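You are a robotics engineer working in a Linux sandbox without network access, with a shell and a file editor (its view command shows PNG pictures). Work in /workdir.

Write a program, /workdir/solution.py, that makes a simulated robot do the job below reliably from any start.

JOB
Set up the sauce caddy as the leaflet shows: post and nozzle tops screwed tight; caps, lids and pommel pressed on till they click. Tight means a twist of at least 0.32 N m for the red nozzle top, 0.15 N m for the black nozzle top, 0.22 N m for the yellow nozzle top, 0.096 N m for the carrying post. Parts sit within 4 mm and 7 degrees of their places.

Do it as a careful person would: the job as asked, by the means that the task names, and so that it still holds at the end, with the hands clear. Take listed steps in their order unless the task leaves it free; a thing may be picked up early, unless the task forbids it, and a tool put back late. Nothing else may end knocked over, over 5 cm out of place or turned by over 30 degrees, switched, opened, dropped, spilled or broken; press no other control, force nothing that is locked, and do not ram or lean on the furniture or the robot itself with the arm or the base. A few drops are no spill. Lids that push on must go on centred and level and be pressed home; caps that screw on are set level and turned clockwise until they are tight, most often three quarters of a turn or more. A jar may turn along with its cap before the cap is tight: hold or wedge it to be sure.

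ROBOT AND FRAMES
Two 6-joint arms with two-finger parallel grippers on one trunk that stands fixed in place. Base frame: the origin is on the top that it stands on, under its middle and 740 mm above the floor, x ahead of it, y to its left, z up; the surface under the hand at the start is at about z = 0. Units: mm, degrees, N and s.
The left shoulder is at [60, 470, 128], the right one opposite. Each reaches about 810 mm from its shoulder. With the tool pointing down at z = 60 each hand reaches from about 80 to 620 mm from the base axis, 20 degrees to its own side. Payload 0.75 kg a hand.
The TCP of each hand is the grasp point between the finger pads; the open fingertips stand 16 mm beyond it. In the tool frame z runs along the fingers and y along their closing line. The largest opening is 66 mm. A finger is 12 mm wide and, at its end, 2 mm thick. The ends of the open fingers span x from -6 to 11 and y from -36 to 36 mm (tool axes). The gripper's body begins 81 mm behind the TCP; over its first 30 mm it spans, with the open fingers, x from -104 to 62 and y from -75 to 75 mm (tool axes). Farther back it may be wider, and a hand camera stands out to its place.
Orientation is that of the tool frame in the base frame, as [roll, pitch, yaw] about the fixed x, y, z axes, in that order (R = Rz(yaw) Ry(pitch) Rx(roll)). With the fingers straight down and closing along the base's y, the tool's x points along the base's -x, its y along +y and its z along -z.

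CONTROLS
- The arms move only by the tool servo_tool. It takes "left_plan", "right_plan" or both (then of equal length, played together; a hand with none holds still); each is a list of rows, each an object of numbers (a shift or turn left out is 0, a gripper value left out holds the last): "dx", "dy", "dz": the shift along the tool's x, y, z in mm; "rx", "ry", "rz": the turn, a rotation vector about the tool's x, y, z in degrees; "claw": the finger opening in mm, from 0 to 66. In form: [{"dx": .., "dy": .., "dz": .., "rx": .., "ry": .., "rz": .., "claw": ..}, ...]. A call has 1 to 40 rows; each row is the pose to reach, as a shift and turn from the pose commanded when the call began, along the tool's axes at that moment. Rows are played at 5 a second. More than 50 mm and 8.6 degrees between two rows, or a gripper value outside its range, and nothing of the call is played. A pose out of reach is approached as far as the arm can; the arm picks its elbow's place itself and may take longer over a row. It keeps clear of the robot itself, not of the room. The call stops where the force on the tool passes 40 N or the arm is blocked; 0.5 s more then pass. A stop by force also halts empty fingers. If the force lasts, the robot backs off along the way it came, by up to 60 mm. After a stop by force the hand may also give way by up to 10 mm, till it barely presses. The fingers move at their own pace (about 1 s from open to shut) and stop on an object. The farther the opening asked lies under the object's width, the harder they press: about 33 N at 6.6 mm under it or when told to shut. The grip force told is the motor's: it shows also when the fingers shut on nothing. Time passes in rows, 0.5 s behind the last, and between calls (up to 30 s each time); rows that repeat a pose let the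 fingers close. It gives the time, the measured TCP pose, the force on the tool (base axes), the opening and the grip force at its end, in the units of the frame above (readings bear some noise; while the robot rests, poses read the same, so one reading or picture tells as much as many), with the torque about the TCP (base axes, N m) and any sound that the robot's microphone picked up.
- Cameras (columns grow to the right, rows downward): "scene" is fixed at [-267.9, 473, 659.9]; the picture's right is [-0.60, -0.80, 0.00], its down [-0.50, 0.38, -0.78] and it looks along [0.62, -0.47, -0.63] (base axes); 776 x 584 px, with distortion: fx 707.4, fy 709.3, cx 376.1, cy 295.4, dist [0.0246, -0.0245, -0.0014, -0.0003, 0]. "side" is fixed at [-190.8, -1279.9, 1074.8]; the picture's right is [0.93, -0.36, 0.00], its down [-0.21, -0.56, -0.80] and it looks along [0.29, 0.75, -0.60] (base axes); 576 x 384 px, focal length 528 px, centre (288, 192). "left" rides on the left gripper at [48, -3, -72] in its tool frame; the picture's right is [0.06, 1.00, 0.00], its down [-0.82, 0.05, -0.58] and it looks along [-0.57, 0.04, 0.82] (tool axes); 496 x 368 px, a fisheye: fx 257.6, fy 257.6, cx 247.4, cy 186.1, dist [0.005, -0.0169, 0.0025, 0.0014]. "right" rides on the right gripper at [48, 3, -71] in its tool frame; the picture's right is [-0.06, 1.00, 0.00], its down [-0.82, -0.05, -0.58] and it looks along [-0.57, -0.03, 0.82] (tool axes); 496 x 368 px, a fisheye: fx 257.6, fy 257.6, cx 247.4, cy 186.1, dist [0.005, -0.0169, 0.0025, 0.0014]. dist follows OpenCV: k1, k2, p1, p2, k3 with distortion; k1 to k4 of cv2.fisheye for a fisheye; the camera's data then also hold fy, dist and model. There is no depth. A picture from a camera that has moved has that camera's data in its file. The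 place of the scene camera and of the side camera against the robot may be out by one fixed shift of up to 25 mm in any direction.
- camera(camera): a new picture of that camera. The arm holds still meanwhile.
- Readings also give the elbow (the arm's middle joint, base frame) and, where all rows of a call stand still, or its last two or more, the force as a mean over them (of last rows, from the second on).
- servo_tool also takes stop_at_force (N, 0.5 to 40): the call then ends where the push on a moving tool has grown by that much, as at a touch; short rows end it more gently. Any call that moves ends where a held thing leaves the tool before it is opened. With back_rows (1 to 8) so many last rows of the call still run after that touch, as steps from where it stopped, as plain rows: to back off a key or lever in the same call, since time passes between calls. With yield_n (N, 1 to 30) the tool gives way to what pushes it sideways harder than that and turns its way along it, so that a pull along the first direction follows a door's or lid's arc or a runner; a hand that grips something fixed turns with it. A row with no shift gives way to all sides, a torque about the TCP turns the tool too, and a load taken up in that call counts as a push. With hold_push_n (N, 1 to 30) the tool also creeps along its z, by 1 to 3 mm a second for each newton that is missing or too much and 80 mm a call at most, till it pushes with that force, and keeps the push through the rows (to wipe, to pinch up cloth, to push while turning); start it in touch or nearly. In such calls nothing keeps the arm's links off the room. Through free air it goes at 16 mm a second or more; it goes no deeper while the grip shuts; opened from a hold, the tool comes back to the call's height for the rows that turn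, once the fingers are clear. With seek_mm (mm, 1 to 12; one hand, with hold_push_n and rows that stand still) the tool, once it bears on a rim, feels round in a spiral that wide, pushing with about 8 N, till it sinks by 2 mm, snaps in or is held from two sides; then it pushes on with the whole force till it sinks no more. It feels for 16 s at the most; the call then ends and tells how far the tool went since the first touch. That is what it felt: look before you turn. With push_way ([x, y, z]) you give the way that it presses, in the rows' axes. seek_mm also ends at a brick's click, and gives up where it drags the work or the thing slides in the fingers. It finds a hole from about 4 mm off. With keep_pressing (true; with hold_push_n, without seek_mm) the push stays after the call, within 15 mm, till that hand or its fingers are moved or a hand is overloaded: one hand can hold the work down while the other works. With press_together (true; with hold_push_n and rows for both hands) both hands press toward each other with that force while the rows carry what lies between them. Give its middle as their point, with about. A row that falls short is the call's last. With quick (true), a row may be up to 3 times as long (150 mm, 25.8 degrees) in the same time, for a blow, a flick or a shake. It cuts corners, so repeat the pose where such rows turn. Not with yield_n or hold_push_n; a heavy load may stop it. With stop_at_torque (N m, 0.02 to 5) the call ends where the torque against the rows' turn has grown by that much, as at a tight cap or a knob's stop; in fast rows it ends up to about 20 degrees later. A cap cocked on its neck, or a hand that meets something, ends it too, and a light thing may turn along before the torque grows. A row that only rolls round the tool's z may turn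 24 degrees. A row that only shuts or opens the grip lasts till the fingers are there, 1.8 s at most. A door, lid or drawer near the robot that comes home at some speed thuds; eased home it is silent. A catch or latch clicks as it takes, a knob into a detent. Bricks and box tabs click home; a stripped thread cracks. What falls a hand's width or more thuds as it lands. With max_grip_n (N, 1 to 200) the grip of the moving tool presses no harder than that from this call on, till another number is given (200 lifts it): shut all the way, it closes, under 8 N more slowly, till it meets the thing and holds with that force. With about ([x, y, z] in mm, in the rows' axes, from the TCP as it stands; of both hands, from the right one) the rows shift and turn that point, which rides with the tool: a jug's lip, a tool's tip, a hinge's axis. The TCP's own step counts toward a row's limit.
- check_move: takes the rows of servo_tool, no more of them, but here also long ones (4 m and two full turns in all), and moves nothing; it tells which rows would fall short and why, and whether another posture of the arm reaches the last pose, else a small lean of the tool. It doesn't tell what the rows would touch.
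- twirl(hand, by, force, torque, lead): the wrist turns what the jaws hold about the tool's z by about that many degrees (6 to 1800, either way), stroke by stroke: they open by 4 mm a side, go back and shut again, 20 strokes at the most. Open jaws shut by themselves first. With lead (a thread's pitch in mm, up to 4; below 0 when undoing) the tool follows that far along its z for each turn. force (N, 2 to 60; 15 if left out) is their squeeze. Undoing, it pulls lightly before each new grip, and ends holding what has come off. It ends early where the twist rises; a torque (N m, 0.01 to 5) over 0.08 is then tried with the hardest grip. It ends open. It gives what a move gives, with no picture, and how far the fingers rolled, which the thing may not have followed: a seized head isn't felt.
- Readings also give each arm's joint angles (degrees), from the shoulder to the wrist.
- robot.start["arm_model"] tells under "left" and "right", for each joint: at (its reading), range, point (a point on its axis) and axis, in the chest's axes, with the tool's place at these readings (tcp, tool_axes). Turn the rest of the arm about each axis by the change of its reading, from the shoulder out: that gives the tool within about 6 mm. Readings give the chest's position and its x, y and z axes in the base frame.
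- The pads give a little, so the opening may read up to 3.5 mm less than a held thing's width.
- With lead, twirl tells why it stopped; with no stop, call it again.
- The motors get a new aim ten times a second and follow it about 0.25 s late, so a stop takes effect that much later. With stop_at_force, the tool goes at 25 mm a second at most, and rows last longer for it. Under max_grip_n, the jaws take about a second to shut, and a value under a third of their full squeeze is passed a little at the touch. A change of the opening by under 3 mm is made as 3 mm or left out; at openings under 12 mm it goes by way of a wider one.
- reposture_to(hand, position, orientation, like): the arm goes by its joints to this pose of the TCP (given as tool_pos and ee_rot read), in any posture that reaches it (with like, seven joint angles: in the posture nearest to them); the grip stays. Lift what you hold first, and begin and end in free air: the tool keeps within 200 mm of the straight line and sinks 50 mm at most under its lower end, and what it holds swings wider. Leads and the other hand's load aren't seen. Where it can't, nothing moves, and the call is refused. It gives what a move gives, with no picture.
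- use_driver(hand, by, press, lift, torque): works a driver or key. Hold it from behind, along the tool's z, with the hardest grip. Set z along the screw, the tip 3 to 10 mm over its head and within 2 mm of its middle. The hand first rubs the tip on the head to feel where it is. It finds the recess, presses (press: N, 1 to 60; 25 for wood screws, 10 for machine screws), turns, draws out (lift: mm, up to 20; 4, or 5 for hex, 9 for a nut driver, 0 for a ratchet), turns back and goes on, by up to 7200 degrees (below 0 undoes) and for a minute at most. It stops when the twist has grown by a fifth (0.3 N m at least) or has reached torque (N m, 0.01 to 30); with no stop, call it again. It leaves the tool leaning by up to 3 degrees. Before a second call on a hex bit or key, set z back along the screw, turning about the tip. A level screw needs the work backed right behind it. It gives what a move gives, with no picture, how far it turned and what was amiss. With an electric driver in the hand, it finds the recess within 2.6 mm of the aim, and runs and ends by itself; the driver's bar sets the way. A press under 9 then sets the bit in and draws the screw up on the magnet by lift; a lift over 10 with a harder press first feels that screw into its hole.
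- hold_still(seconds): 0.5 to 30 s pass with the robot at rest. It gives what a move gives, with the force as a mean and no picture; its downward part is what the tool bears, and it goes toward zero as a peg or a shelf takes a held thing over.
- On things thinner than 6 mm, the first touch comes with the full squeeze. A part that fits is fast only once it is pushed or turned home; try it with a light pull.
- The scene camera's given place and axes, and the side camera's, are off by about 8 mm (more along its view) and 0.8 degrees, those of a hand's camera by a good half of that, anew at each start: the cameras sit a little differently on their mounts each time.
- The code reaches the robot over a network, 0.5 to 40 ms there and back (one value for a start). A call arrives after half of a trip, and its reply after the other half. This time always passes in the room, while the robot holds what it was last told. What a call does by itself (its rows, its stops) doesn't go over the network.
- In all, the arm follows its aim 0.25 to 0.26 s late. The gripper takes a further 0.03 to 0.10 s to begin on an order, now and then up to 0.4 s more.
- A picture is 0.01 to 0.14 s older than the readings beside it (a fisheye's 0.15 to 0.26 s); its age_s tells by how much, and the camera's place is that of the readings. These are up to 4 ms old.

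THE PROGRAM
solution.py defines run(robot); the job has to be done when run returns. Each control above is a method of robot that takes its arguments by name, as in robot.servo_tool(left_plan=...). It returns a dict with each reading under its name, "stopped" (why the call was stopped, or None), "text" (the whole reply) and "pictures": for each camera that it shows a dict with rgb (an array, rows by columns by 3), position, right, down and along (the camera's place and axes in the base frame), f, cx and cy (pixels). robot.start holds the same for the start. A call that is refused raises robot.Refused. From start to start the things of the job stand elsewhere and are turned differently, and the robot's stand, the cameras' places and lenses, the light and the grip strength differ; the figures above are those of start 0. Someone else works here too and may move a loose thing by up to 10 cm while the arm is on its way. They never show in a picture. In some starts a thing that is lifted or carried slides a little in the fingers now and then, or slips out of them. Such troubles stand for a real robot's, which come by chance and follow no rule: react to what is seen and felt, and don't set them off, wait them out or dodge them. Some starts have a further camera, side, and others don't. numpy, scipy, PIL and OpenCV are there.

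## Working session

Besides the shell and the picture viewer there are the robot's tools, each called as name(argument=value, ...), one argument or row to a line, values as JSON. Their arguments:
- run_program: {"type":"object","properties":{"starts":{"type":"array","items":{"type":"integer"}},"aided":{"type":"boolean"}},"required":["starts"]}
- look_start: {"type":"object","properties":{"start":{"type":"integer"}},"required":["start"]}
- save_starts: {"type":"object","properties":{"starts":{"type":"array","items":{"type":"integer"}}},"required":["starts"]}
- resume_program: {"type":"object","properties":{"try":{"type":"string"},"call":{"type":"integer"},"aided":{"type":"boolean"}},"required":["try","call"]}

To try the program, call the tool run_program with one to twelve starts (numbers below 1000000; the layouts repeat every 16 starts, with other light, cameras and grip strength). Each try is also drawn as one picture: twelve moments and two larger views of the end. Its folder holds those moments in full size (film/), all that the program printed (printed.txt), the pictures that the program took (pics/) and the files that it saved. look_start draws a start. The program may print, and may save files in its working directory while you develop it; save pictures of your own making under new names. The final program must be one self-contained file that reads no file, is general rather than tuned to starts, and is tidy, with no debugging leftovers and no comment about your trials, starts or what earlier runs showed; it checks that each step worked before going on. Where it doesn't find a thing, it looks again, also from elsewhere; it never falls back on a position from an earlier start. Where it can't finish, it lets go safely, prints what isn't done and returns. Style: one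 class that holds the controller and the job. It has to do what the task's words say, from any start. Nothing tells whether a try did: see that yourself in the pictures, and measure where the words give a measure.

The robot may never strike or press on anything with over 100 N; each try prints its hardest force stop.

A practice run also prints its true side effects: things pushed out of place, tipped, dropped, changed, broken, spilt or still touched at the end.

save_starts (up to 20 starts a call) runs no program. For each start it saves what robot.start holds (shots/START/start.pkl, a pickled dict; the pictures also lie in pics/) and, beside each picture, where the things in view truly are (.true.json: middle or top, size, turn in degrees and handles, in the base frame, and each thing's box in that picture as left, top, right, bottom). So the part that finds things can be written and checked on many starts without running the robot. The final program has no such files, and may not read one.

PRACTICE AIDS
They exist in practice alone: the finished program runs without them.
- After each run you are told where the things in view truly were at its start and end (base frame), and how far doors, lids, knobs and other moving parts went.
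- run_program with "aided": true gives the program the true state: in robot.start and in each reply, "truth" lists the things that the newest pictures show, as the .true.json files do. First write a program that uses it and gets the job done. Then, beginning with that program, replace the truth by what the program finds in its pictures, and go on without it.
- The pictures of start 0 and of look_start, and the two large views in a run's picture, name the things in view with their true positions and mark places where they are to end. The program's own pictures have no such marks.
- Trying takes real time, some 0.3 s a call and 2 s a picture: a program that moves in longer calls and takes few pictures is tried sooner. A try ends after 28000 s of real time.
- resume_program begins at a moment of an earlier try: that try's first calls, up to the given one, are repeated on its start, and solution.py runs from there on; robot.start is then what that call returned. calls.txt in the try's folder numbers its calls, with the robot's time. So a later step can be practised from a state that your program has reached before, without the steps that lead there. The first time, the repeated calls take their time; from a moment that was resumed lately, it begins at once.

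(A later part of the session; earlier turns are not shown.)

```bash
cd /workdir; cat src/c_sense.py
```

```text
from b_vision import *
# ---------------------------------------------------------------- the robot and its job

# An arm's model: joint offsets, sag at shoulder and elbow, flaws of the links, origin of the caddy.
MODEL_GUESS = np.r_[np.zeros(6), 0.04, 0.04, np.zeros(42), 280, -30, 0]
MODEL_SPREAD = np.r_[0.8, 0.4, 0.4, 2.5, 2, 2.5, 0.1, 0.15, np.repeat(6 * [0.55, 0.11] + [0.7, 0.2], 3),
                     200, 200, 1.5]
POSE_NOISE = np.diag(np.repeat([0.35, 0.07], 3) ** 2)


def joint_errors(model, q):
    errors = model[..., :6] + np.zeros_like(q)
    fore = np.sin(np.radians(q[..., 1] + q[..., 2]))
    errors[..., 1] += model[..., 6] * (np.sin(np.radians(q[..., 1] + 11)) + fore) / 1.5
    errors[..., 2] += model[..., 7] * fore
    return errors


def modelled(hand, q, model):
    """Where the tool truly is at these joint readings."""
    return pose(-model[..., -3:]) @ flawed(hand, q + joint_errors(model, q), model[..., 8:-3])


SAUCES = {'yellow': -40, 'black': 40, 'red': 120}
RELISHES = {'green': 120, 'orange': 40, 'blue': -40}
SPOONS = {'first': ((150, 15), (-55, -118)), 'second': ((150, 65), (0, -118)),
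          'third': ((150, 115), (55, -118))}
POST_STAND = (150, -55)
# The rings, sockets and stud on the plate, and the holders on the tray: x, y, radius, top.
FIXTURES = np.array([(50, y, 28.7, 43) for y in SAUCES.values()]
                    + [(-50, y, 29.5, 29) for y in RELISHES.values()]
                    + [(*socket, 8.5, 45) for _, socket in SPOONS.values()] + [(0, 0, 3, 27)])
HOLDERS = [(*holder, 9, 31) for holder, _ in SPOONS.values()] + [(*POST_STAND, 3, 22)]
# The feet of the arms and of the camera pole, in the base frame.
FEET = [(60, 470, 112, 75), (60, -470, 112, 75), (0, 0, 52, 100)]
POLE = np.array([(0, 0, 60), (-200, 0, 690.0)])
LEAFLET_EDGE = 235
LYING = about(EZ, np.arange(0, 360, 30.0))[..., 0]


def first(pair):
    return pair[0]


class Sense:
    def __init__(self, robot):
        self.robot, self.now = robot, robot.start
        self.arms = {hand: SimpleNamespace(model=MODEL_GUESS, told_mount=None, mount=None, mount_fits=[],
                                           view=None, sights=[], aim=self.reading(hand), adrift=True,
                                           drift=np.zeros(6), way=np.zeros(6), held=None,
                                           parked=True) for hand in SIDE}
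        self.parts = {}
        self.gains = {hand: np.ones(3) for hand in SIDE}
        self.plate, self.clicked = np.eye(4), False
        self.dice, self.whim = np.random.default_rng(0), 0.0
        self.add_part('post', 'grey', place=(0, 0, 18), holder=POST_STAND)
        for colour, y in SAUCES.items():
            self.add_part(f'{colour} bottle', colour, place=(50, y, PLATE_TOP))
        for kind, carrier in (('nozzle', 'bottle'), ('cap', 'nozzle')):
            for colour in SAUCES:
                self.add_part(f'{colour} {kind}', colour, carrier=f'{colour} {carrier}')
        for colour, y in RELISHES.items():
            self.add_part(f'{colour} pot', colour, place=(-50, y, PLATE_TOP))
        for colour in RELISHES:
            self.add_part(f'{colour} lid', colour, carrier=f'{colour} pot')
        for name, (holder, socket) in SPOONS.items():
            self.add_part(f'{name} spoon', 'grey', place=(*socket, PLATE_TOP), holder=holder)
        self.add_part('pommel', 'brown', carrier='post')

    def add_part(self, name, colour, place=None, carrier=None, holder=None):
        """Notes a part, in the leaflet's order; it belongs on a place of the plate or on a carrier.

        Post and spoons come in holders that are part of the tray.
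        """
        stand = holder and pose([*holder, TRAY_FLOOR])
        self.parts[name] = SimpleNamespace(name=name, kind=name.split()[-1], colour=colour, place=place,
                                           carrier=carrier, stand=stand, frame=stand, in_hand=None,
                                           last_seen=None, seen_close=False, missed_at=[], sure=False,
                                           placed=False, clicked=False, done=False)

    def standing_about(self, *except_for):
        """The parts whose places are known and that no hand holds."""
        return [part for part in self.parts.values() if part.frame is not None
                and part.in_hand is None and not any(part is other for other in except_for)]

    def fixtures(self):
        on_plate = FIXTURES.copy()
        on_plate[:, :2] = carry(self.plate, FIXTURES[:, :3])[:, :2]
        return np.vstack([on_plate, HOLDERS])

    # ------------------------------------------------------------ readings and calibration

    def reading(self, hand):
        rotation = Rotation.from_euler('xyz', self.now[hand + '_ee_rot'], degrees=True)
        return pose(self.now[hand + '_tool_pos'], rotation.as_matrix())

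    def joints(self, hand):
        return backward(hand, self.reading(hand))

    def gap(self, hand):
        return self.now[hand + '_finger_gap']

    def origin(self, hand):
        """Where the caddy's frame lies in the base frame, as this arm reckons."""
        return self.arms[hand].model[-3:]

    def tool(self, hand):
        return modelled(hand, self.joints(hand), self.arms[hand].model)

    def joints_for(self, hand, frames):
        """The joint readings at which the tool truly is at these poses."""
        model, frames = self.arms[hand].model, pose(self.origin(hand)) @ frames
        q = backward(hand, frames)
        q = backward(hand, frames @ inverse(flawed(hand, q, model[8:-3])) @ forward(hand, q))
        return q - joint_errors(model, q)

    def calibrate(self, hand):
        """Fits the arm's model to all camera poses that were measured so far."""
        arm = self.arms[hand]
        q, cameras, weights = (np.array(column) for column in zip(*arm.sights))
        prior = np.diag(1 / MODEL_SPREAD ** 2)
        changes = 0.001 * np.eye(len(prior) + 1, len(prior), -1)[:, None]
        for step in range(4 if len(q) < 8 else 2):
            errors = twist_between(cameras, modelled(hand, q, arm.model + changes) @ arm.mount)
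            error, slopes = errors[0], np.moveaxis(errors[1:] - errors[0], 0, -1) / 0.001
            size = np.einsum('ni,nij,nj->n', error, weights, error)
            trust = 1 / (1 + size / 12) if step or len(q) >= 8 else np.ones(len(q))
            weighted = np.swapaxes(slopes, 1, 2) @ weights * trust[:, None, None]
            pull = (weighted @ error[..., None]).sum(0)[:, 0] + prior @ (arm.model - MODEL_GUESS)
            arm.model = arm.model - np.linalg.solve((weighted @ slopes).sum(0) + prior, pull)

    def snap(self, hand):
        """A picture of a hand's camera, in the tool's frame."""
        arm = self.arms[hand]
        shot = self.robot.camera(camera=hand)['pictures'][hand]
        view = SimpleNamespace(rgb=shot['rgb'], hand=hand, gap=self.gap(hand), masks={},
                               focus=np.array([shot['f'], shot['fy']]),
                               centre=np.array([shot['cx'], shot['cy']]),
                               lens=np.append(np.flip(shot['dist']), 1))
        if arm.told_mount is None:
            axes = Rotation.from_matrix(np.array([shot['right'], shot['down'], shot['along']]).T)
            arm.told_mount = inverse(self.reading(hand)) @ pose(shot['position'], axes.as_matrix())
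        if len(arm.mount_fits) < 5:
            arm.mount_fits.append(twist_between(arm.told_mount, fit_mount(view, arm.told_mount)))
            arm.mount = nudged(arm.told_mount, np.median(arm.mount_fits, axis=0))
        view.q, view.camera = self.joints(hand), arm.mount
        rows, columns = np.indices(view.rgb.shape[:2])
        rim = np.hypot(columns - view.centre[0], rows - view.centre[1]) > 262
        rim[:2] = rim[-2:] = rim[:, :2] = rim[:, -2:] = True
        view.free = np.uint8(~rim & (silhouette(view, finger_bodies(view.gap), 2) == 0))
        arm.view = view
        return view

    def place_view(self, view):
        arm = self.arms[view.hand]
        view.tool = modelled(view.hand, view.q, arm.model)
        view.camera = view.tool @ arm.mount

    def follow_plate(self, view, usable):
        """Notes how far the caddy, with all that stands on it, has slid on the tray."""
        plate = search_plate(view, usable, self.plate)
        if plate is None:
            return
        plate, _, _ = fit_camera(view, usable, plate, [0.5, 0.5, 0.6, 0.1, 0.1, 0.1, 1, 1, 0.35], (7, 5, 4, 3))
        for part in self.standing_about():
            if part.placed:
                part.frame = plate @ inverse(self.plate) @ part.frame
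        self.plate = plate

    def look(self, hand):
        """Takes a picture and improves the calibration with the tray and plate in it."""
        arm, view = self.arms[hand], self.snap(hand)
        self.place_view(view)
        things = [b for part in self.standing_about() for b in bodies(part)] + self.held_bodies(view)
        usable = view.free & (1 - silhouette(view, things, 3))
        if not arm.sights:
            view.camera = pose(search_tray(view)) @ view.camera
            spread, reaches, needed = [30, 30, 8, 3, 3, 3], (25, 25, 20, 20, 15, 15, 10, 10), 140
        elif len(arm.sights) < 4:
            spread, reaches, needed = [5, 5, 3, 1, 1, 1], (16, 16, 12, 10), 60
        else:
            spread, reaches, needed = [2, 2, 2, 0.5, 0.5, 0.5], (), 30
        if self.parts['post'].placed:
            self.follow_plate(view, usable)
        _, weight, view.agree = fit_camera(view, usable, self.plate, spread + [1e-3] * 3,
                                           reaches + (7, 5, 4, 3, 3))
        if view.agree >= needed:
            softened = np.linalg.solve(np.eye(6) + weight @ POSE_NOISE, weight)
            arm.sights.append((view.q, view.camera, softened))
            self.calibrate(hand)
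        self.place_view(view)
        bare = silhouette(view, [TRAY]) & usable & (1 - silhouette(view, [carry(self.plate, PLATE)], 4))
        if np.count_nonzero(bare) > 3000 and view.agree >= needed:
            tray = np.median(view.rgb[bare > 0], axis=0)
            gain = TRAY_COLOUR / tray
            if tray.max() > 245:
                gain = self.gains[hand] / self.gains[hand][2] * gain[2]
            self.gains[hand] = gain
        view.gain = self.gains[hand]
        return view

    # ------------------------------------------------------------ finding things

    def held_bodies(self, view):
        part = self.arms[view.hand].held
        return [] if part is None else bodies(part, view.tool @ part.in_hand)

    def usable(self, view, part):
        """The pixels where no other known thing hides the part or could be taken for it."""
        if part.in_hand is not None:
            alike = [b for other in self.standing_about() if other.colour == part.colour for b in bodies(other)]
            return view.free & (1 - silhouette(view, alike, 1))
        eye, hiding = view.camera[:3, 3], self.held_bodies(view)
        distance = np.inf if part.frame is None else np.linalg.norm(middle(part) - eye)
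        for other in self.standing_about(part):
            alike = other.colour == part.colour or part.colour in ('black', 'brown')
            if alike or np.linalg.norm(middle(other) - eye) < distance and other.kind != 'spoon':
                hiding += bodies(other)
        if part.colour == 'black':
            origin = self.origin(view.hand)
            hiding += [lathe((r, 0), (r, top)) + [x, y, 0] - origin for x, y, r, top in FEET]
            elbow = arm_points(view.hand, view.q)[0]
            for a, b, r in ((*POLE, 24), (shoulder(view.hand), elbow, 50),
                            (shoulder(view.hand) - 90 * EZ, shoulder(view.hand), 62),
                            (shoulder(view.hand) - [190, 0, 90], shoulder(view.hand) - 90 * EZ, 62)):
                joints = np.linspace(a, b, 4) - origin
                hiding += [np.vstack([r * BALL + c, r * BALL + d]) for c, d in zip(joints, joints[1:])]
            hiding += [lathe((6, 20), (6, top)) + [x, y, 0] for x, y, r, top in self.fixtures() if r < 10]
        return view.free & (1 - silhouette(view, hiding, 1))

    def search(self, part, views, spots, toppled=False):
        """The best resting pose for a part in these views, and how well it agrees with them."""
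        usables, found = [self.usable(view, part) for view in views], [(0.0, None)]
        spots = spots[(spots[:, 0] < TRAY[-1, 0]) | (abs(spots[:, 1]) > LEAFLET_EDGE)]
        families = [[EZ, *LYING[:6]]] if part.kind == 'cap' else [[EZ], LYING][:1 + toppled]
        for k, axes in enumerate(families):
            for frame in likely_poses(part, views, usables, spots, axes):
                score, frame = self.search_near(part, views, usables, frame, [frame[:3, 2]], 9.0)
                doubted = any(np.linalg.norm(middle(part, frame) - spot) < 15 for spot in part.missed_at)
                found.append((score - 0.08 * k - 0.2 * doubted, frame))
        return max(found, key=first)

    def search_near(self, part, views, usables, frame, axes, radius):
        """The same within a radius around a pose."""
        if part.colour == 'black':
            views = [shaded(view, bodies(part, frame), usable) for view, usable in zip(views, usables)]
        spots = middle(part, frame) + level_grid(radius, 1.5)
        rough = [best_trial(part, resting(part.kind, spots, axis), views, usables) for axis in axes]
        found = []
        for _, frame in sorted(rough, key=first)[-3:]:
            spread = [20, 20, 0.35, 0.01, 0.01, 30 if abs(frame[2, 2]) < 0.7 else 0.01]
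            frame, share = fit_part(part, frame, views, usables, spread)
            found.append(((agreement(part, frame, views, usables) + share) / 2, frame))
        return max(found, key=first)
```

```bash
cd /workdir; cat src/d_move.py
```

```text
from c_sense import *


def box_points(low, high, step=14.0):
    """Points on the faces of a box."""
    axes = [np.linspace(a, b, int(np.ceil((b - a) / step)) + 1) for a, b in zip(low, high)]
    points = np.array(np.meshgrid(*axes)).reshape(3, -1).T
    return points[((points == low) | (points == high)).any(1)]


PAD = np.array([0.5, 0, 10.5])
GRIP_WIDTH = {'post': 18, 'bottle': 48, 'nozzle': 40, 'cap': 14, 'pot': 49, 'lid': 57, 'spoon': 8,
              'pommel': 38}
# The +y finger with the jaws shut, in sections: z, x from and to, y from and to.
FINGER = [(16.5, -2, 8, 0, 2), (11, -4, 9, 0.5, 4.5), (5, -6, 11, 1, 7), (-3, -9, 12, 2, 10.5),
          (-12, -12, 14, 3, 14.5), (-22, -16, 16, 4, 19), (-33, -20, 19, 5, 23),
          (-44, -24, 22, 6, 27), (-55, -28, 30, 7, 30), (-67, -30, 30, 7, 31), (-81, -30, 30, 7, 31)]
FINGER_POINTS = np.array([(x, y, z) for z, x0, x1, y0, y1 in FINGER[:-1]
                          for x in np.linspace(x0, x1, 3 + (z < -20)) for y in (y0, y1)])
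HAND_BOXES = np.array([[(-28, -75, -110), (30, 75, -81)], [(38, -16, -92), (62, 16, -62)],
                       [(-104, -23, -135), (-58, 23, -85)], [(-58, -20, -140), (-28, 20, -110)],
                       [(-34, -38, -170), (36, 38, -110)]])
HAND_POINTS = np.vstack([box_points(*box, step) for box, step in zip(HAND_BOXES, (14, 14, 16, 20, 20))])
# The foot of the left arm as the robot keeps clear of it: x, y, radius, top.
ARM_FOOT = np.array([(60, 470, 114, 88), (60, 470, 82, 175), (-10, 470, 106, 120), (-80, 470, 106, 100)])
STIFFNESS = np.array([0.75, 5.0, 4.4, 0.18, 0.65, 0.18])  # N m a degree


def rod_distance(points, a, b):
    share = np.clip((points - a) @ (b - a) / ((b - a) @ (b - a)), 0, 1)
    return np.linalg.norm(points - a - share[..., None] * (b - a), axis=-1)


def eased(count):
    share = np.arange(1, count + 1) / count
    return 0.55 * share + 0.45 * share ** 2 * (3 - 2 * share)


def joint_play(q):
    """By how much the joints sag under their aim, and by how much friction holds them back."""
    upper = np.radians(q[1])
    out = (59.55 * np.cos(upper) + 300 * np.sin(upper) + 300 * np.sin(upper + np.radians(q[2]))) / 100
    return (np.array([0, 0.05 - 0.23 * out, -0.45, 0, 0, 0]),
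            np.array([0.12, 0.1 + 0.13 * out, 0.36, 0.14, 0.18, 0.12]))


class Trouble(Exception):
    """A step went wrong in a way that a new attempt may mend."""


class Move(Sense):
    # ------------------------------------------------------------ clearance

    def hand_points(self, gap):
        finger = FINGER_POINTS + gap / 2 * EY
        return np.vstack([finger, finger * [1, -1, 1], HAND_POINTS])

    def solids(self, hand, ignore):
        """The things that stand about, as cylinders: the middles of both ends, and the radius."""
        origin = self.origin(hand)
        posts = np.vstack([FEET, ARM_FOOT * [1, SIDE[hand], 1, 1]]) - [*origin[:2], 0, 0]
        rows = [(x, y, 0, x, y, top, r) for x, y, r, top in np.vstack([posts, self.fixtures()])]
        for part in self.standing_about(*ignore):
            axis, foot = part.frame[:3, 2], part.frame[:3, 3]
            rows += [(*foot + piece[0][1] * axis, *foot + piece[-1][1] * axis, max(piece)[0])
                     for piece in PROFILES[part.kind]]
        return np.split(np.float32(rows), [3, 6], axis=1)

    def clearance(self, hand, q, gap, load=None, ignore=()):
        """Least distance between the arm, at each row of joint readings, and all else.

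        load is a part and its pose in the tool frame; it counts as a piece of the arm.
        """
        arm = self.arms[hand]
        origin = self.origin(hand)
        elbow, wrist, _ = arm_points(hand, q + joint_errors(arm.model, q))
        local = self.hand_points(gap)
        if load is not None:
            local = np.vstack([local, carry(load[1], skin(load[0].kind, 14, 4))])
            ignore = (*ignore, load[0])
        points = carry(modelled(hand, q, arm.model), local)
        fore = wrist[:, None] + (elbow - wrist)[:, None] * np.linspace(0, 1, 9)[:, None] - origin
        points = np.concatenate([points, fore], 1)
        radii = np.float32(np.append(np.zeros(len(local)), [42, 42, 36, 33, 33, 36, 40, 45, 50]))
        x, y, z = np.ascontiguousarray(np.moveaxis(points, -1, 0), np.float32)
        shelf = np.maximum(np.maximum(148 - x, y + 90), abs(z - 425) - 12)
        leaflet = np.maximum(np.maximum(178 + 0.445 * z - 0.89 * x, abs(y) - LEAFLET_EDGE), z - 285)
        outside = np.maximum(np.maximum(TRAY[0, 0] - x, x - TRAY[-1, 0]),
                             np.maximum(TRAY[0, 1] - y, y - TRAY[-1, 1]))
        rim = 1.8 + np.hypot(np.maximum(abs(outside + 2.5) - 2.5, 0), np.maximum(z - 11, 0))
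        floor = z - floor_at(points) + np.append(10 * (local[:, 2] > -20), np.zeros(9))
        least = (np.min([shelf, leaflet, rim, floor, 390 - x], axis=0) - radii).min(1)

        a, b, radius = self.solids(hand, ignore)
        low, high = (np.stack([f(c, axis=1) for c in (x, y, z)], -1)[:, None] for f in (np.min, np.max))
        row, k = np.nonzero(((high > np.minimum(a, b) - radius - 45)
                             & (low < np.maximum(a, b) + radius + 45)).all(-1))
        apart = [c[row] - a[k, i, None] for i, c in enumerate((x, y, z))]
        along = sum(c * unit(b - a)[k, i, None] for i, c in enumerate(apart))
        side = np.sqrt(abs(sum(c * c for c in apart) - along ** 2)) - radius[k]
        end = np.maximum(-along, along - np.linalg.norm(b - a, axis=1)[k, None])
        away = np.where(np.minimum(side, end) > 0, np.sqrt(side ** 2 + end ** 2), np.maximum(side, end))
        np.minimum.at(least, row, (away - radii).min(1))

        other = OTHER[hand]
        elbow, wrist, axes = arm_points(other, self.joints_for(other, self.rest_pose(other)))
        few = np.r_[0:len(local):4, -9:0]
        for a, b, radius in ((*POLE, 27), (elbow, wrist, 45), (wrist, wrist + 200 * axes[:, 2], 45),
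                             (wrist + 85 * axes[:, 2], wrist + 90 * axes[:, 2], 110)):
            away = rod_distance(points[:, few] + origin, a, b) - radius - radii[few]
            least = np.minimum(least, away.min(1))
        return least

    def load(self, hand):
        part = self.arms[hand].held
        return None if part is None else (part, part.in_hand)

    def stretch(self, hand, a, b, step=8.0):
        """Joint readings from a to b, so dense that nothing on the hand skips more than step."""
        size = abs(b - a) @ np.radians([500, 500, 400, 150, 250, 110]) * 0.7
        return np.linspace(a, b, int(size / step) + 2)

    def route(self, hand, start, goal, gap, margin, patience, random_nodes=0):
        """Corners of a clear path through joint space, or None."""
        load = self.load(hand)
        ends = self.clearance(hand, np.array([start, goal]), gap, load)
        ends_at = forward(hand, np.array([start, goal]))

        def clear(a, b):
            q = self.stretch(hand, a, b)
            apart = np.linalg.norm(forward(hand, q)[:, None, :3, 3] - ends_at[:, :3, 3], axis=-1)
            wanted = np.minimum(margin, (ends - 1.5 + 0.15 * apart).min(1))
            return all((self.clearance(hand, q[k], gap, load) >= wanted[k]).all()
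                       for k in (slice(None, None, 6), slice(None)))

        def drawn_back(q):
            frame = forward(hand, q)
            inward = unit((shoulder(hand) - frame[:3, 3]) * [1, 1, 0])
            shifts = [up * EZ + back * inward for up in (25, 55, 90, 140, 200)
                      for back in (0, 25, 60, 110, 170)]
            shifts += [-far * frame[:3, 2] for far in (40, 90)]
            shifts += [far * frame[:3, 0] * [1, 1, 0] for far in (-70, -30, 30, 70)]
            trials = np.vstack([backward(hand, pose(np.array(shifts)) @ frame),
                                self.dice.normal(q, [6, 8, 8, 12, 12, 25], (random_nodes, 6))])
            trials = trials[joint_room(trials) > 0]
            return trials[self.clearance(hand, trials, gap, load) > margin] if len(trials) else trials

        if clear(start, goal):
            return [goal]
        home = self.joints_for(hand, self.rest_pose(hand))
        nodes = np.vstack([start, goal, drawn_back(start), drawn_back(goal), home,
                           np.append(home[:5], start[5]), np.append(home[:5], goal[5])])
        costs = (abs(nodes[:, None] - nodes) * [1.5, 1.5, 1, 1, 1, 1]).max(-1) + 12
        checked = {(0, 1): False}
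        costs[0, 1] = np.inf
        for _ in range(patience):
            total, before = dijkstra(np.where(np.isinf(costs), 0, costs), indices=0,
                                     return_predecessors=True)
            if np.isinf(total[1]):
                break
            chain = [1]
            while chain[0] != 0:
                chain.insert(0, before[chain[0]])
            for edge in zip(chain, chain[1:]):
                if edge not in checked:
                    checked[edge] = clear(*nodes[list(edge)])
                if not checked[edge]:
                    costs[edge] = np.inf
                    costs[[node for node in edge if node > 1]] += 4
                    break
            else:
                return list(nodes[chain[1:]])
        return None

    def within_reach(self, hand, tools):
        """The poses, leaned a little about the pads where else the elbow would be nearly straight."""
        pads, axes = (tools @ pose(PAD))[..., :3, 3], tools[..., :3, :3]
        back = (200 + PAD[2]) * axes[..., 2]
        arm = pads - back + self.origin(hand) - shoulder(hand)
        lever = np.cross(back, unit(arm))
        excess = np.maximum(np.linalg.norm(arm, axis=-1) - 595, 0)
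        lean = np.minimum(np.degrees(excess / (np.linalg.norm(lever, axis=-1) + 1)), 6)
        return pose(pads, about(unit(lever), lean) @ axes) @ pose(-PAD)

    def rest_pose(self, hand):
        return pose(np.array([235, 300 * SIDE[hand], 290]) - self.origin(hand), DOWN)

    # ------------------------------------------------------------ moving

    def call(self, tool, **arguments):
        try:
            self.now = getattr(self.robot, tool)(**arguments)
        except self.robot.Refused as refusal:
            raise Trouble(f'a move was refused: {refusal}') from None
        self.clicked |= any(word in str(self.now.get('heard')) for word in ('click', 'snap'))
        return self.now

    def anchor(self, hand):
        """Makes the robot's commanded pose known again, in free air."""
        self.arms[hand].aim, self.arms[hand].adrift = self.reading(hand), False
        with contextlib.suppress(Trouble):
            self.call('reposture_to', hand=hand,
                      position=[float(v) for v in self.now[hand + '_tool_pos']],
                      orientation=[float(v) for v in self.now[hand + '_ee_rot']])

    def send(self, hand, aims, claw=None, **options):
        """Plays commanded poses; tells whether all of them were played."""
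        arm, poses = self.arms[hand], [self.arms[hand].aim]
        for aim in aims:
            twist = twist_between(poses[-1], aim)
            count = int(max(np.linalg.norm(twist[:3]) / 48, np.linalg.norm(twist[3:]) / 8.0)) + 1
            poses += list(nudged(poses[-1], np.arange(1, count + 1)[:, None] / count * twist))
        poses = np.array(poses[1:])
        while len(poses):
            rows = twist_between(np.eye(4), inverse(arm.aim) @ poses[:40])
            jumps = np.linalg.norm(np.diff(rows[:, 3:], axis=0), axis=1)
            rows = rows[:1 + np.append(jumps > 8.55, True).argmax()]
            plan = [dict(zip(('dx', 'dy', 'dz', 'rx', 'ry', 'rz'), map(float, row))) for row in rows]
            if claw is not None:
                plan[0]['claw'] = float(np.clip(claw, 0, OPEN))
            reply = self.call('servo_tool', **{hand + '_plan': plan}, **options)
            arm.aim, poses = poses[len(rows) - 1], poses[len(rows):]
            short = reply['stopped'] or 'out of reach' in reply['text']
            if short:
                arm.aim, arm.adrift = self.reading(hand), True
            self.check_gap(hand)
            if short:
                return False
        return True

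    def check_gap(self, hand):
        arm, part = self.arms[hand], self.arms[hand].held
        if part is not None and self.gap(hand) < GRIP_WIDTH[part.kind] / 2:
            arm.held, part.frame, part.in_hand = None, self.tool(hand) @ part.in_hand, None
            raise Trouble(f'the {part.name} has slipped out')

    def follow(self, hand, path, rest=0, free=True, strain=0.0, **options):
        """Leads the joints through these readings, with an aim ahead to beat their friction.

        In free air it learns from where they end how far off their aim is just now.
        """
        arm, aims = self.arms[hand], []
        start = held = self.joints(hand)
        way, run = arm.way * [0, 0.8, 0.8, 0, 0, 0], np.zeros(6)
        for q in path:
            step = np.where(abs(q - held) > 0.02, q - held, 0)
            run = np.where(step * run < 0, 0, run) + step
            way, held = np.where(run, np.sign(run), way), held + step
            sag, friction = joint_play(q)
            way = np.where(abs(strain) > 0.3 * friction, np.sign(strain), way)
            aims.append(forward(hand, q + sag + arm.drift + way * friction + strain))
        played, arm.way = self.send(hand, aims + aims[-1:] * rest, **options), np.sign(way)
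        if played and free and not self.bears(hand):
            lead, moved = backward(hand, arm.aim) - self.joints(hand) - sag, self.joints(hand) - start
            arm.drift = np.where((moved * way > 0.05) | (abs(run) > 0.8),
                                 lead - np.sign(way) * friction,
                                 np.clip(arm.drift, lead - friction, lead + friction))
        return played

    def travel(self, hand, goal, claw=None, rest=1):
        """Takes the tool to a pose by a path that is clear of everything."""
        arm, other = self.arms[hand], self.arms[OTHER[hand]]
        if not other.parked:
            self.park(OTHER[hand])
        arm.parked = False
        if arm.adrift:
            self.anchor(hand)
        arm.drift = 0.6 * arm.drift
        here, there = self.joints(hand), self.joints_for(hand, goal)
        gap = max(self.gap(hand), claw or 0)
        routes = (self.route(hand, here, there, gap, *care)
                  for care in ((14, 40), (8, 80), (3, 200), (2, 400, 60)))
        corners = joint_room(there) > -1 and next(filter(None, routes), None)
        if not corners:
            raise Trouble('no clear way for the arm')
        path = []
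        for a, b in zip([here] + corners, corners):
            whole = forward(hand, np.linspace(a, b, 9))
            steps = 8 * twist_between(whole[:-1], whole[1:])
            count = max(np.linalg.norm(steps[:, :3], axis=1).max() / 34,
                        np.linalg.norm(steps[:, 3:], axis=1).max() / 6.2, abs(b - a).max() / 9)
            path += list(a + (b - a) * eased(int(count) + 1)[:, None])
        if not self.follow(hand, path, claw=claw, rest=rest):
            raise Trouble('the arm was stopped on its way')

    def park(self, hand):
        self.travel(hand, self.rest_pose(hand), rest=0)
        self.arms[hand].parked = True

    def slide(self, hand, goal, step=12.0, **options):
        """Takes the tool toward a pose in a straight line, as far as the arm reaches."""
        here = self.tool(hand)
        twist = twist_between(here, goal)
        count = int(max(np.linalg.norm(twist[:3]) / step, np.linalg.norm(twist[3:]) / 5)) + 1
        path = self.joints_for(hand, self.within_reach(hand, nudged(here, eased(count)[:, None] * twist)))
        path = path[:np.append(joint_room(path) > -4, False).argmin()]
        return len(path) > 0 and self.follow(hand, path, **options)

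    def miss(self, hand, goal, point=10 * EZ):
        """How far a point that rides with the tool is from where the goal would have it."""
        return carry(self.tool(hand), point[None])[0] - carry(goal, point[None])[0]

    def bears(self, hand):
        """Whether the tool is pushed upward by more than the joints' friction explains."""
        return self.now[hand + '_force'][2] > 10.5

    def settle(self, hand, goal, point=10 * EZ, within=(0.5, 0.5, 0.8), tries=8):
        """Corrects the tool till that point is where the goal has it, or over what is in the way."""
        for _ in range(tries):
            miss = self.miss(hand, goal, point)
            if self.bears(hand) and miss[2] < 6:
                goal = raised(goal, max(miss[2], 0) + 1.5)
            elif (abs(miss) < within).all():
                break
            self.slide(hand, goal)

    def claw(self, hand, opening, rows=2, **options):
        self.send(hand, [self.arms[hand].aim] * rows, claw=opening, **options)
        return self.gap(hand)

    def roll(self, hand, by, step=20.0, rest=0, **options):
        """Turns the last joint alone, clockwise as seen along the tool; tells if it got there."""
        arm = self.arms[hand]
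        count = int(np.ceil(abs(by) / step))
        rows = [{'rz': float(by * min(k + 1, count) / count)} for k in range(count + rest)]
        stopped = self.call('servo_tool', **{hand + '_plan': rows}, **options)['stopped']
        arm.aim = self.reading(hand) if stopped else arm.aim @ pose(rotation=about(EZ, by))
        return not stopped

    def rolled(self, hand):
        """The last joint's angle, clockwise as seen along the tool."""
        return -SIDE[hand] * self.joints(hand)[5]

    def bear(self, hand, goal, force, point=PAD, **options):
        """Strains the joints so that the tool, if it is held at the goal, exerts this force."""
        q, model, spot = self.joints_for(hand, goal), self.arms[hand].model, pose(point)
        here = modelled(hand, q, model) @ spot
        levers = twist_between(here, modelled(hand, q + 0.01 * np.eye(6), model) @ spot) / 0.01
        strain = np.degrees(levers[:, :3] @ force) / 1000 / STIFFNESS
        return self.follow(hand, [q], free=False, strain=strain, **options)

    def twist(self, hand):
        """The torque with which the wrist turns clockwise."""
        return -float(self.reading(hand)[:3, 2] @ self.now[hand + '_moment'])
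```

```bash
cd /workdir; cat src/e_job.py
```

```text
from d_move import *

GRIP_HEIGHT = {'post': 108, 'bottle': 76, 'nozzle': 8, 'cap': 10.5, 'pot': 34, 'lid': 7.5,
               'spoon': 54, 'pommel': 22.5}
LYING_GRIP = {'post': 85, 'bottle': 60, 'nozzle': 8, 'cap': 11, 'pot': 24, 'lid': 6, 'spoon': 50,
              'pommel': 22.5}
YAWS = np.arange(0, 360, 15.0)
SPOON_YAWS = np.arange(72, 109, 2.0)  # the fingers close across the flat of the bowl
LEANS = [(lean, lean) for lean in (0, 12, -12, 24, -24, 36, -36, 48, -48)]
TIPPING = [(43, -37), (-37, 43)]
# Where each camera looks to find the loose things: x, y and the way it faces.
SURVEY = {'left': [(60, 400, 70), (130, 230, 0), (40, 130, -80), (-30, 320, -170), (-170, 260, -170)],
          'right': [(80, -280, 0), (40, -110, 80), (-30, -300, 170), (-190, -260, 170)]}
IN_HOLDER = [0.7, 0.7, 0.3, 0.3, 0.3, 0.1]  # how far a part may shift and turn there
NO_WAY = SimpleNamespace(cost=np.inf)


def cost(way):
    return way.cost


def opening_for(kind):
    return min(OPEN, GRIP_WIDTH[kind] + 22.0)


def approach_to(part):
    """From where, in the tool's frame, the open fingers close in on a part."""
    if part.kind == 'post' and part.frame[2, 2] > 0.7:
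        return pose(34 * EX)
    return pose(-(50 if part.kind == 'bottle' else 38) * EZ)


def heading(vector):
    return np.degrees(np.arctan2(vector[1], vector[0]))


class Handle(Move):
    # ------------------------------------------------------------ looking round

    def rate(self, hand, tools, gap, load=None, ignore=()):
        """A cost for each tool pose: high near limits and things, infinite where it won't do."""
        q = self.joints_for(hand, tools)
        room = joint_room(q)
        costs = np.full(len(q), np.inf)
        if (room > 0).any():
            space = self.clearance(hand, q[room > 0], gap, load, ignore)
            costs[room > 0] = np.where(space > 2, 40 * np.maximum(0, 1 - space / 12) ** 2, np.inf)
        stretched = (np.maximum(0, 55 - q[:, 2]) / 10) ** 2
        return costs + 12 * np.maximum(0, 1 - room / 12) + stretched

    def effort(self, hand, tools):
        moves = abs(self.joints_for(hand, tools) - self.joints(hand)).max(-1)
        return moves / 40 + self.arms[hand].parked

    def viewpoint(self, target, distance, hands=tuple(SIDE), yaw=None, slant=8, extra=0.0):
        """A hand and a pose from which its camera looks at the target, so far from the vertical."""
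        yaws, leans = (a.ravel() for a in np.meshgrid(YAWS, (0, -12, 12, 24, 36)))
        axes, off = facing(yaws, leans), np.clip(slant - leans, 12, 45)
        best = NO_WAY
        for hand in hands:
            seen_at = self.arms[hand].mount[:3, 3] + distance * about(EY, -off)[..., 2]
            tools = pose(target - (axes @ seen_at[..., None])[..., 0], axes)
            costs = self.rate(hand, tools, OPEN, self.load(hand))
            costs += abs(leans + off - slant) / 6 + abs(leans) / 30 + self.effort(hand, tools) / 3
            costs += extra + self.whim * self.dice.random(len(costs))
            if yaw is not None:
                costs += abs((yaws - yaw + 180) % 360 - 180) / 8
            best = min(best, SimpleNamespace(cost=costs.min(), hand=hand, tool=tools[costs.argmin()]),
                       key=cost)
        return best

    def look_from(self, way):
        if np.isinf(way.cost):
            raise Trouble('there is no place to look from')
        self.travel(way.hand, way.tool, claw=OPEN)
        return self.look(way.hand)

    def overview(self, hand):
        """Pictures of all the table on a hand's side."""
        stray = 10 * self.whim * self.dice.uniform(-1, 1, (len(SURVEY[hand]), 3)) * [1, 1, 0]
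        return [self.look_from(self.viewpoint([x, y, 0] + shift, 385 - 6 * self.whim, [hand], yaw))
                for (x, y, yaw), shift in zip(SURVEY[hand], stray)]

    def table_spots(self, hand):
        spots = np.mgrid[-380:290:4.0, -560:620:4.0, 0:1].reshape(3, -1).T
        return spots[(spots[:, 1] * SIDE[hand] > -60)
                     & (spots[:, 0] + self.origin(hand)[0] > -110)]

    def survey(self):
        """Calibrates both arms on the tray and finds the loose parts."""
        views = {}
        for hand in SIDE:
            self.anchor(hand)
            self.slide(hand, pose([min(0, 225 - self.reading(hand)[0, 3]), 0, 0]) @ self.tool(hand), 35)
        for hand, side in SIDE.items():
            start = np.array([230, 200 * side, 330]) - self.origin(hand)
            self.travel(hand, pose(start, DOWN), claw=OPEN)
            views[hand] = [self.look(hand)] + self.overview(hand)
            self.park(hand)
            for view in views[hand]:
                self.place_view(view)
        for part in self.parts.values():
            if part.frame is None:
                hand = 'left' if part.colour in SAUCES else 'right'
                score, frame = self.search(part, views[hand], self.table_spots(hand))
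                part.frame = frame if score > 0.4 else None

    def find(self, part):
        """Looks for a part round where it was last seen, and then all over the table."""
        if part.stand is not None:
            view = self.look_from(self.viewpoint(middle(part, part.stand), 200, slant=50))
            if self.best_fit(part, view, [part.stand], IN_HOLDER)[0] > 0.25:
                part.frame = part.stand
                return
        if part.frame is not None:
            part.last_seen = middle(part) * [1, 1, 0]
        part.frame, part.sure, part.seen_close = None, False, False
        if part.last_seen is not None:
            centre, views, yaw = part.last_seen, [], None
            for distance, enough in ((330, 0.7), (270, 0.5)):
                views.append(self.look_from(self.viewpoint(centre, distance, yaw=yaw, slant=20)))
                score, frame = self.search(part, views, centre + level_grid(170, 4.0), True)
                if score > enough:
                    part.frame = frame
                    return
                yaw = heading(views[0].tool[:3, 0])
        for hand in sorted(SIDE, key=lambda h: (h == 'left') != (part.colour in SAUCES)):
            score, frame = self.search(part, self.overview(hand), self.table_spots(hand), True)
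            if score > 0.45:
                part.frame = frame
                return
        raise Trouble(f'the {part.name} is nowhere to be seen')

    def best_fit(self, part, view, frames, spread, axes=np.eye(3), pivot=None):
        """Fits the part's outline from each of these poses; gives the best score and its pose."""
        usable, found = self.usable(view, part), []
        if part.colour == 'black':
            view = shaded(view, bodies(part, frames[0]), usable)
        for k, frame in enumerate(frames):
            frame, score = fit_part(part, frame, [view], [usable], spread, axes, (8, 6, 4, 3, 3), pivot)
            if part.colour != 'grey':
                score = (score + agreement(part, frame, [view], [usable])) / 2
            found.append((score - 0.03 * (k > 0), frame))
        return max(found, key=first)

    def refit(self, part, view, radius=12.0):
        """Corrects where a loose part is from a near view; tells whether it points as it did.

        In the nearest views, those with a small radius, the hand's shadow may half hide it.
        """
        axis = part.frame[:3, 2]
        if part.colour == 'grey':
            score, frame = self.best_fit(part, view, [part.frame], IN_HOLDER)
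        else:
            axes = [axis] if abs(axis[2]) > 0.7 else about(EZ, np.arange(-30, 31, 15)) @ axis
            if part.kind == 'cap' and radius > 8:
                axes = [EZ, *about(EZ, YAWS[:12])[..., 0]]
            score, frame = self.search_near(part, [view], [self.usable(view, part)], part.frame,
                                            axes, radius)
            if score < 0.45:
                if not part.seen_close:
                    part.missed_at.append(middle(part))
                elif radius < 8 and score > 0.2:
                    return True
                raise Trouble(f'the {part.name} is not where it was')
            part.seen_close = True
        if part.kind == 'cap':
            outward, squareness, light = near_end(frame, view, self.usable(view, part))
            clear = score > 0.55 and squareness > 0.55 and not 0.68 < light < 0.82
            part.sure = clear or part.sure and abs(axis @ frame[:3, 2]) > 0.75
            if frame[:3, 2] @ (outward * (light - 0.75) if clear else axis) < 0:
                frame = frame @ pose(HEIGHT['cap'] * EZ, DOWN)
        part.frame = pose(frame[:3, 3], swing(axis, frame[:3, 2]) @ part.frame[:3, :3])
        part.score = score
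        return axis @ frame[:3, 2] > 0.9

    def inspect(self, cap):
        """Looks at the ends of a tip cap, to learn which of them is open."""
        for tried in range(3):
            axis = cap.frame[:3, 2]
            if cap.sure:
                return
            if abs(axis[2]) > 0.7:
                yaws, slant = [None if tried == 0 else 120 * tried], 22
            else:
                yaws, slant = [heading(axis), heading(-axis)], 52
            ways = [min((self.viewpoint(middle(cap), distance, yaw=yaw, slant=slant, extra=distance / 12)
                         for distance in (135, 170, 215)), key=cost) for yaw in yaws]
            ways = sorted((way for way in ways if way.cost < 45), key=cost)
            if ways:
                self.refit(cap, self.look_from(ways[tried % len(ways)]), 15)

    def check_hold(self, hand, view):
        """Measures how the held part lies in the fingers; a spoon shows too faintly for that."""
        part = self.arms[hand].held
        pads, grip = view.tool @ pose(PAD), pose(-PAD) @ part.in_hand

        def fitted(frames, turning):
            return self.best_fit(part, view, frames, [0.6, 0.3, 0.6, 0.6 * turning, turning, 0.1],
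                                 pads[:3, :3], inverse(grip)[:3, 3])

        def rough(tilts):
            x, z, tilt = (a.ravel() for a in np.meshgrid(np.arange(-6, 6.1), np.arange(-4, 12), tilts))
            trials = pads @ pose(np.stack([x, 0 * x, z], -1), about(EY, tilt)) @ grip
            return best_trial(part, trials, [view], [self.usable(view, part)], 0.008 * abs(tilt))[1]

        if part.kind == 'spoon':
            return
        if part.kind == 'post':
            score, frame = fitted([pads @ pose(down * EZ, about(EY, tilt)) @ grip
                                   for down in (0, 4, 8) for tilt in (0, -2, 2, -5, 5)], 0.5)
            swings = np.arange(-6, 6.1, 0.2)
            frames = pads @ pose(rotation=about(EY, swings)) @ inverse(pads) @ frame
            frame = frames[(collar_match(view, frames) - 0.03 * abs(swings)).argmax()]
        else:
            guesses = [pads @ pose(shift) @ grip for shift in (0 * EZ, -4 * EX, 4 * EX, 4 * EZ - 2 * EX)]
            score, frame = fitted([*guesses, *raised(guesses[0], [-4, -8]), rough([0])], 0.04)
            tilted = fitted([rough([-12, -8, -4, 4, 8, 12])], 0.5)
            if tilted[0] > max(score + 0.12, 0.6):
                score, frame = tilted
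        if score > (0.35 if part.kind == 'post' else 0.45):
            part.in_hand = inverse(view.tool) @ frame
        return score

    # ------------------------------------------------------------ taking and setting down

    def plan(self, part, place, leans, judge=None):
        """The cheapest way to take a part and set it down on a place.

        leans are those of the tool, in pairs for taking and setting down. judge gives a cost
        to each way that the part's axis may then point.
        """
        best, axis = NO_WAY, part.frame[:3, 2]
        approach = approach_to(part)
        below = self.parts.get(part.carrier) if place[2] > PLATE_TOP else None
        keeps_its_turn = part.kind == 'spoon' and axis[2] > 0.7
        turns = SPOON_YAWS if keeps_its_turn else YAWS
        families = [turns] if abs(axis[2]) > 0.7 else [[heading(axis) + k] for k in (0, 180)]
        styles = [(False, 0), (True, 0)]  # whether the grip is a snug one, and its tilt about the part
        if part.kind == 'cap' and len(families) > 1:
            styles += [(True, 14), (True, -14)]
            families += [[heading(axis) + k] for k in (90, 270) if leans is not TIPPING]
        height = GRIP_HEIGHT[part.kind] if axis[2] > 0.7 else LYING_GRIP[part.kind]
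        floor = np.vstack(bodies(part))[:, 2].min()

        def room(hand, tools, width, gap, rise, ignore):
            costs = np.zeros(len(tools))
            for poses, opening in ((tools, gap), (tools @ approach, gap), (tools, width),
                                   (raised(tools, rise), width)):
                fine = np.isfinite(costs)
                costs[fine] = np.maximum(costs[fine], self.rate(hand, poses[fine], opening, ignore=ignore))
            return costs

        for (snug, tilt), (lean, lean_there), hand, yaws in itertools.product(styles, leans, SIDE, families):
            stray = self.dice.uniform(-6, 6) * (self.whim > 0 and snug)
            takes = pose(part.frame[:3, 3] + height * axis, about(axis, tilt) @ facing(yaws, lean + stray))
            takes = takes @ pose(-PAD - 2 * snug * EZ)
            by_its_ends = abs(takes[0, :3, 1] @ axis) > 0.7
            width = (HEIGHT if by_its_ends else GRIP_WIDTH)[part.kind]
            gap = min(width + 9, OPEN) if snug else opening_for(part.kind)
            takes = raised(takes, max(0, floor + 1.5 - carry(takes[0], self.hand_points(gap))[:, 2].min()))
            grips, axes = inverse(part.frame) @ takes, facing(turns, lean_there + stray)
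            turned = axes @ grips[0, :3, :3].T
            liked = np.full(len(turns), abs(lean - 3) / 5 + 8 * by_its_ends + 12 * snug + abs(tilt) / 3)
            liked += self.whim * self.dice.random() + (0 if judge is None else judge(turned[:, :, 2]))
            if liked.min() >= best.cost:
                continue
            lowest = (np.vstack(BODIES[part.kind]) @ turned[0, 2]).min()
            feet = place - lowest * EZ - HEIGHT[part.kind] / 2 * turned[:, :, 2] * [1, 1, 0]
            puts = pose(feet, turned) @ grips[0]
            take = room(hand, takes, width, gap, 28, [part]) + self.effort(hand, takes)
            if take.min() + liked.min() >= best.cost:
                continue
            take += self.whim * self.dice.random(len(take))
            put = room(hand, puts, width, opening_for(part.kind), 40, [part, below])
            rolls = [self.joints_for(hand, tools)[:, 5] for tools in (takes, puts)]
            costs = (take[:, None] + put + liked
                     + abs(rolls[0][:, None] - rolls[1]) / 60)
            if keeps_its_turn:
                costs += abs(turns[:, None] - 90) / 3 + (turns - (turns[:, None] + 90) / 2) ** 2
            i, j = np.unravel_index(costs.argmin(), costs.shape)
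            if costs[i, j] < best.cost:
                best = SimpleNamespace(cost=costs[i, j], hand=hand, grip=grips[i], gap=gap,
                                       goal=puts[j] @ inverse(grips[i]))
        return best

    def towers(self):
        """The places of the tall parts on the caddy."""
        return carry(self.plate, np.array([part.place for part in self.parts.values()
                                           if part.kind in ('post', 'bottle')]))

    def free_spots(self, part, middle_y, count=4):
        """Level places near that y of the base with room for the part and a hand."""
        origin = self.origin('left')
        spots = np.mgrid[100:420:15.0, -330:331:15.0, 0:1].reshape(3, -1).T - origin * [1, 1, 0]
        size = max(RADIUS[part.kind], 0 if part.frame[2, 2] > 0.7 else HEIGHT[part.kind] / 2)
        floors = floor_at(spots[:, None] + (size + 14) * CIRCLE)
        spots[:, 2] = floors[:, 0]
        things = [(*fixture[:2], fixture[2] + fixture[3] / 2) for fixture in self.fixtures()]
        things += [(x - origin[0], y - origin[1], r + top / 2) for x, y, r, top in FEET]
        things += [(*middle(other)[:2], RADIUS[other.kind] + middle(other)[2])
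                   for other in self.standing_about(part)]
        things = np.array(things + [(x, y, 100) for x, y, _ in self.towers()])
        room = (np.linalg.norm(spots[:, None, :2] - things[:, :2], axis=-1) - things[:, 2]).min(1) - size
        merit = np.minimum(room, 70) - 0.3 * np.hypot(*(spots + origin - [170, middle_y, 0])[:, :2].T)
        merit[(np.ptp(floors, axis=1) > 0) | (room < 12)] = -np.inf
        best = []
        while len(best) < count and merit.max() > -np.inf:
            best.append(spots[merit.argmax()])
            merit[np.linalg.norm(spots - best[-1], axis=1) < 50] = -np.inf
        return best

    def hand_over(self, part, place, leans):
        """The cheapest way to set an upright part down where it can better be taken from."""
        best, frame = NO_WAY, part.frame
        for spot in self.free_spots(part, 0):
            way = self.plan(part, spot, LEANS)
            if way.cost < best.cost:
                part.frame = way.goal
                way.cost += self.plan(part, place, leans).cost
                part.frame = frame
                best = min(best, way, key=cost)
        return best

    def righting(self, part):
        """The next move that brings a part that lies, or stands on its head, nearer to upright."""
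        side = np.sign(middle(part)[1] + self.origin('left')[1])
        spots = self.free_spots(part, 0, 3) + self.free_spots(part, 150 * side, 2)

        def upward(axes):
            return np.where(axes[:, 2] > 0.9, 0, np.inf)

        def easy_to_tip(spot):
            grips = [pose(spot + RADIUS[part.kind] * EZ, facing(YAWS + 180 * (lean > 0), lean)) @ pose(-PAD)
                     for lean, _ in TIPPING]
            costs = np.array([self.rate(hand, tools, opening_for(part.kind), ignore=[part])
                              + 4 * (k > 0) for hand in SIDE for k, tools in enumerate(grips)])
            costs = np.max([np.roll(costs, k, 1) for k in (-1, 0, 1)], axis=0).min(0)
            return lambda axes: np.where(abs(axes[:, 2]) < 0.4,
                                         costs[np.round(heading(axes.T) / 15).astype(int)], np.inf)

        lies = abs(part.frame[2, 2]) < 0.7
        ways = [self.plan(part, spot, TIPPING, judge=upward) for spot in spots if lies]
        if min(ways + [NO_WAY], key=cost).cost > 16:
            for spot in spots:
                ways.append(self.plan(part, spot, LEANS if lies else TIPPING, judge=easy_to_tip(spot)))
                if np.isfinite(ways[-1].cost):
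                    ways[-1].cost += 14
        return min(ways + [NO_WAY], key=cost)

    def grip(self, hand, part):
        """Shuts the fingers on a part, which draws it into their middle."""
        centre = pose(HEIGHT[part.kind] / 2 * EZ)
        gap = self.claw(hand, 0, max_grip_n=200)
        grip = pose(-PAD) @ inverse(self.tool(hand)) @ part.frame
        by_its_ends = abs(grip[1, 2]) > 0.7
        width = (HEIGHT if by_its_ends else GRIP_WIDTH)[part.kind]
        if self.now['stopped'] or not -4.5 < gap - width < 2.5:
            raise Trouble(f'the fingers missed the {part.name}')
        square = unit(grip[:3, 2] * ([0, 1, 0] if by_its_ends else [1, 0, 1]))
        grip = pose(rotation=swing(grip[:3, 2], square)) @ grip @ centre
        grip[1, 3] = 0
        self.arms[hand].held, part.in_hand = part, pose(PAD) @ grip @ inverse(centre)

    def take(self, part, way):
        """Picks a part up; tells False, and leaves it, if it has turned meanwhile."""
        hand, grip, approach = way.hand, way.grip, approach_to(part)
        self.travel(hand, part.frame @ grip @ approach, claw=way.gap)
        if not self.refit(part, self.look(hand)):
            return False
        self.settle(hand, part.frame @ grip @ approach, within=(3, 3, 8), tries=2)
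        self.slide(hand, raised(part.frame @ grip, 1.5))
        self.settle(hand, raised(part.frame @ grip, 1.5), within=(1.5, 1.5, 2.5), tries=2)
        if not self.refit(part, self.look(hand), 6):
            self.slide(hand, self.tool(hand) @ approach)
            return False
        self.settle(hand, part.frame @ grip, within=(0.9, 0.9, 1.5), tries=4)
        self.grip(hand, part)
        self.slide(hand, raised(self.tool(hand), 30), 8)
        return True

    def let_go(self, hand, frame):
        """Opens the fingers on the held part, which is then thought to be at frame."""
        arm, part = self.arms[hand], self.arms[hand].held
        self.bear(hand, self.tool(hand), 0 * EZ, claw=opening_for(part.kind), rest=3)
        arm.held, part.in_hand, part.frame = None, None, frame

    def release(self, hand, frame):
        """Lets go and draws back."""
        part = self.arms[hand].held
        self.let_go(hand, frame)
        self.slide(hand, self.tool(hand) @ approach_to(part), rest=1)

    def lower(self, hand, tool, heights, step=5):
        """Lowers the held part from height to height over a pose of the tool, till it is held up.

        Gives how far its foot then is from where that pose would have it.
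        """
        for height in heights:
            self.slide(hand, raised(tool, height), step, free=False, rest=1)
            miss = self.miss(hand, tool, self.arms[hand].held.in_hand[:3, 3])
            if miss[2] > height + 3:
                break
        return miss

    def set_down(self, hand, tool):
        """Sets the held part on the floor under a pose of the tool."""
        part = self.arms[hand].held
        self.travel(hand, raised(tool, 22))
        self.check_hold(hand, self.look(hand))
        corners = np.vstack(bodies(part, tool @ part.in_hand))
        lowest = min(corners[:, 2].min(), carry(tool, FINGER_POINTS)[:, 2].min() - 1)
        self.slide(hand, raised(tool, floor_at(corners.mean(0)) - lowest - 1), 8, free=False)
        frame = self.tool(hand) @ part.in_hand
        axis = np.sign(frame[2, 2]) * EZ if abs(frame[2, 2]) > 0.7 else unit(frame[:3, 2] * [1, 1, 0])
        self.release(hand, resting(part.kind, middle(part, frame), axis))
        self.refit(part, self.look(hand))

    def shift(self, part, way):
        if self.take(part, way):
            self.set_down(way.hand, way.goal @ way.grip)

    def fetch(self, part, place, leans):
        """Takes a part so that it can be set on its place; gives the hand and the part's goal."""
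        for _ in range(9):
            if part.kind == 'cap':
                self.inspect(part)
            if part.frame[2, 2] > 0.7:
                way = self.plan(part, place, leans)
                direct = way.cost < 12 or part.stand is not None
                detour = way if direct else self.hand_over(part, place, leans)
                if way.cost < detour.cost + 4:
                    if self.take(part, way):
                        return way.hand, way.goal
                    continue
            else:
                detour = self.righting(part)
            if np.isinf(detour.cost):
                break
            self.shift(part, detour)
        raise Trouble(f'there is no way to take the {part.name}')

    def prepare(self, part):
        """Stands a low part upright, away from where post and bottles will bar the way to it."""
        for _ in range(4):
            if part.kind == 'cap':
                self.inspect(part)
            cramped = level_distance(self.towers(), middle(part)).min() < 105
            if part.frame[2, 2] < 0.7:
                ways = [self.righting(part)]
            else:
                ways = [self.plan(part, spot, LEANS) for spot in self.free_spots(part, 60) if cramped]
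            way = min(ways + [NO_WAY], key=cost)
            if way.cost > (90 if cramped else 35):
                return
            self.shift(part, way)
```

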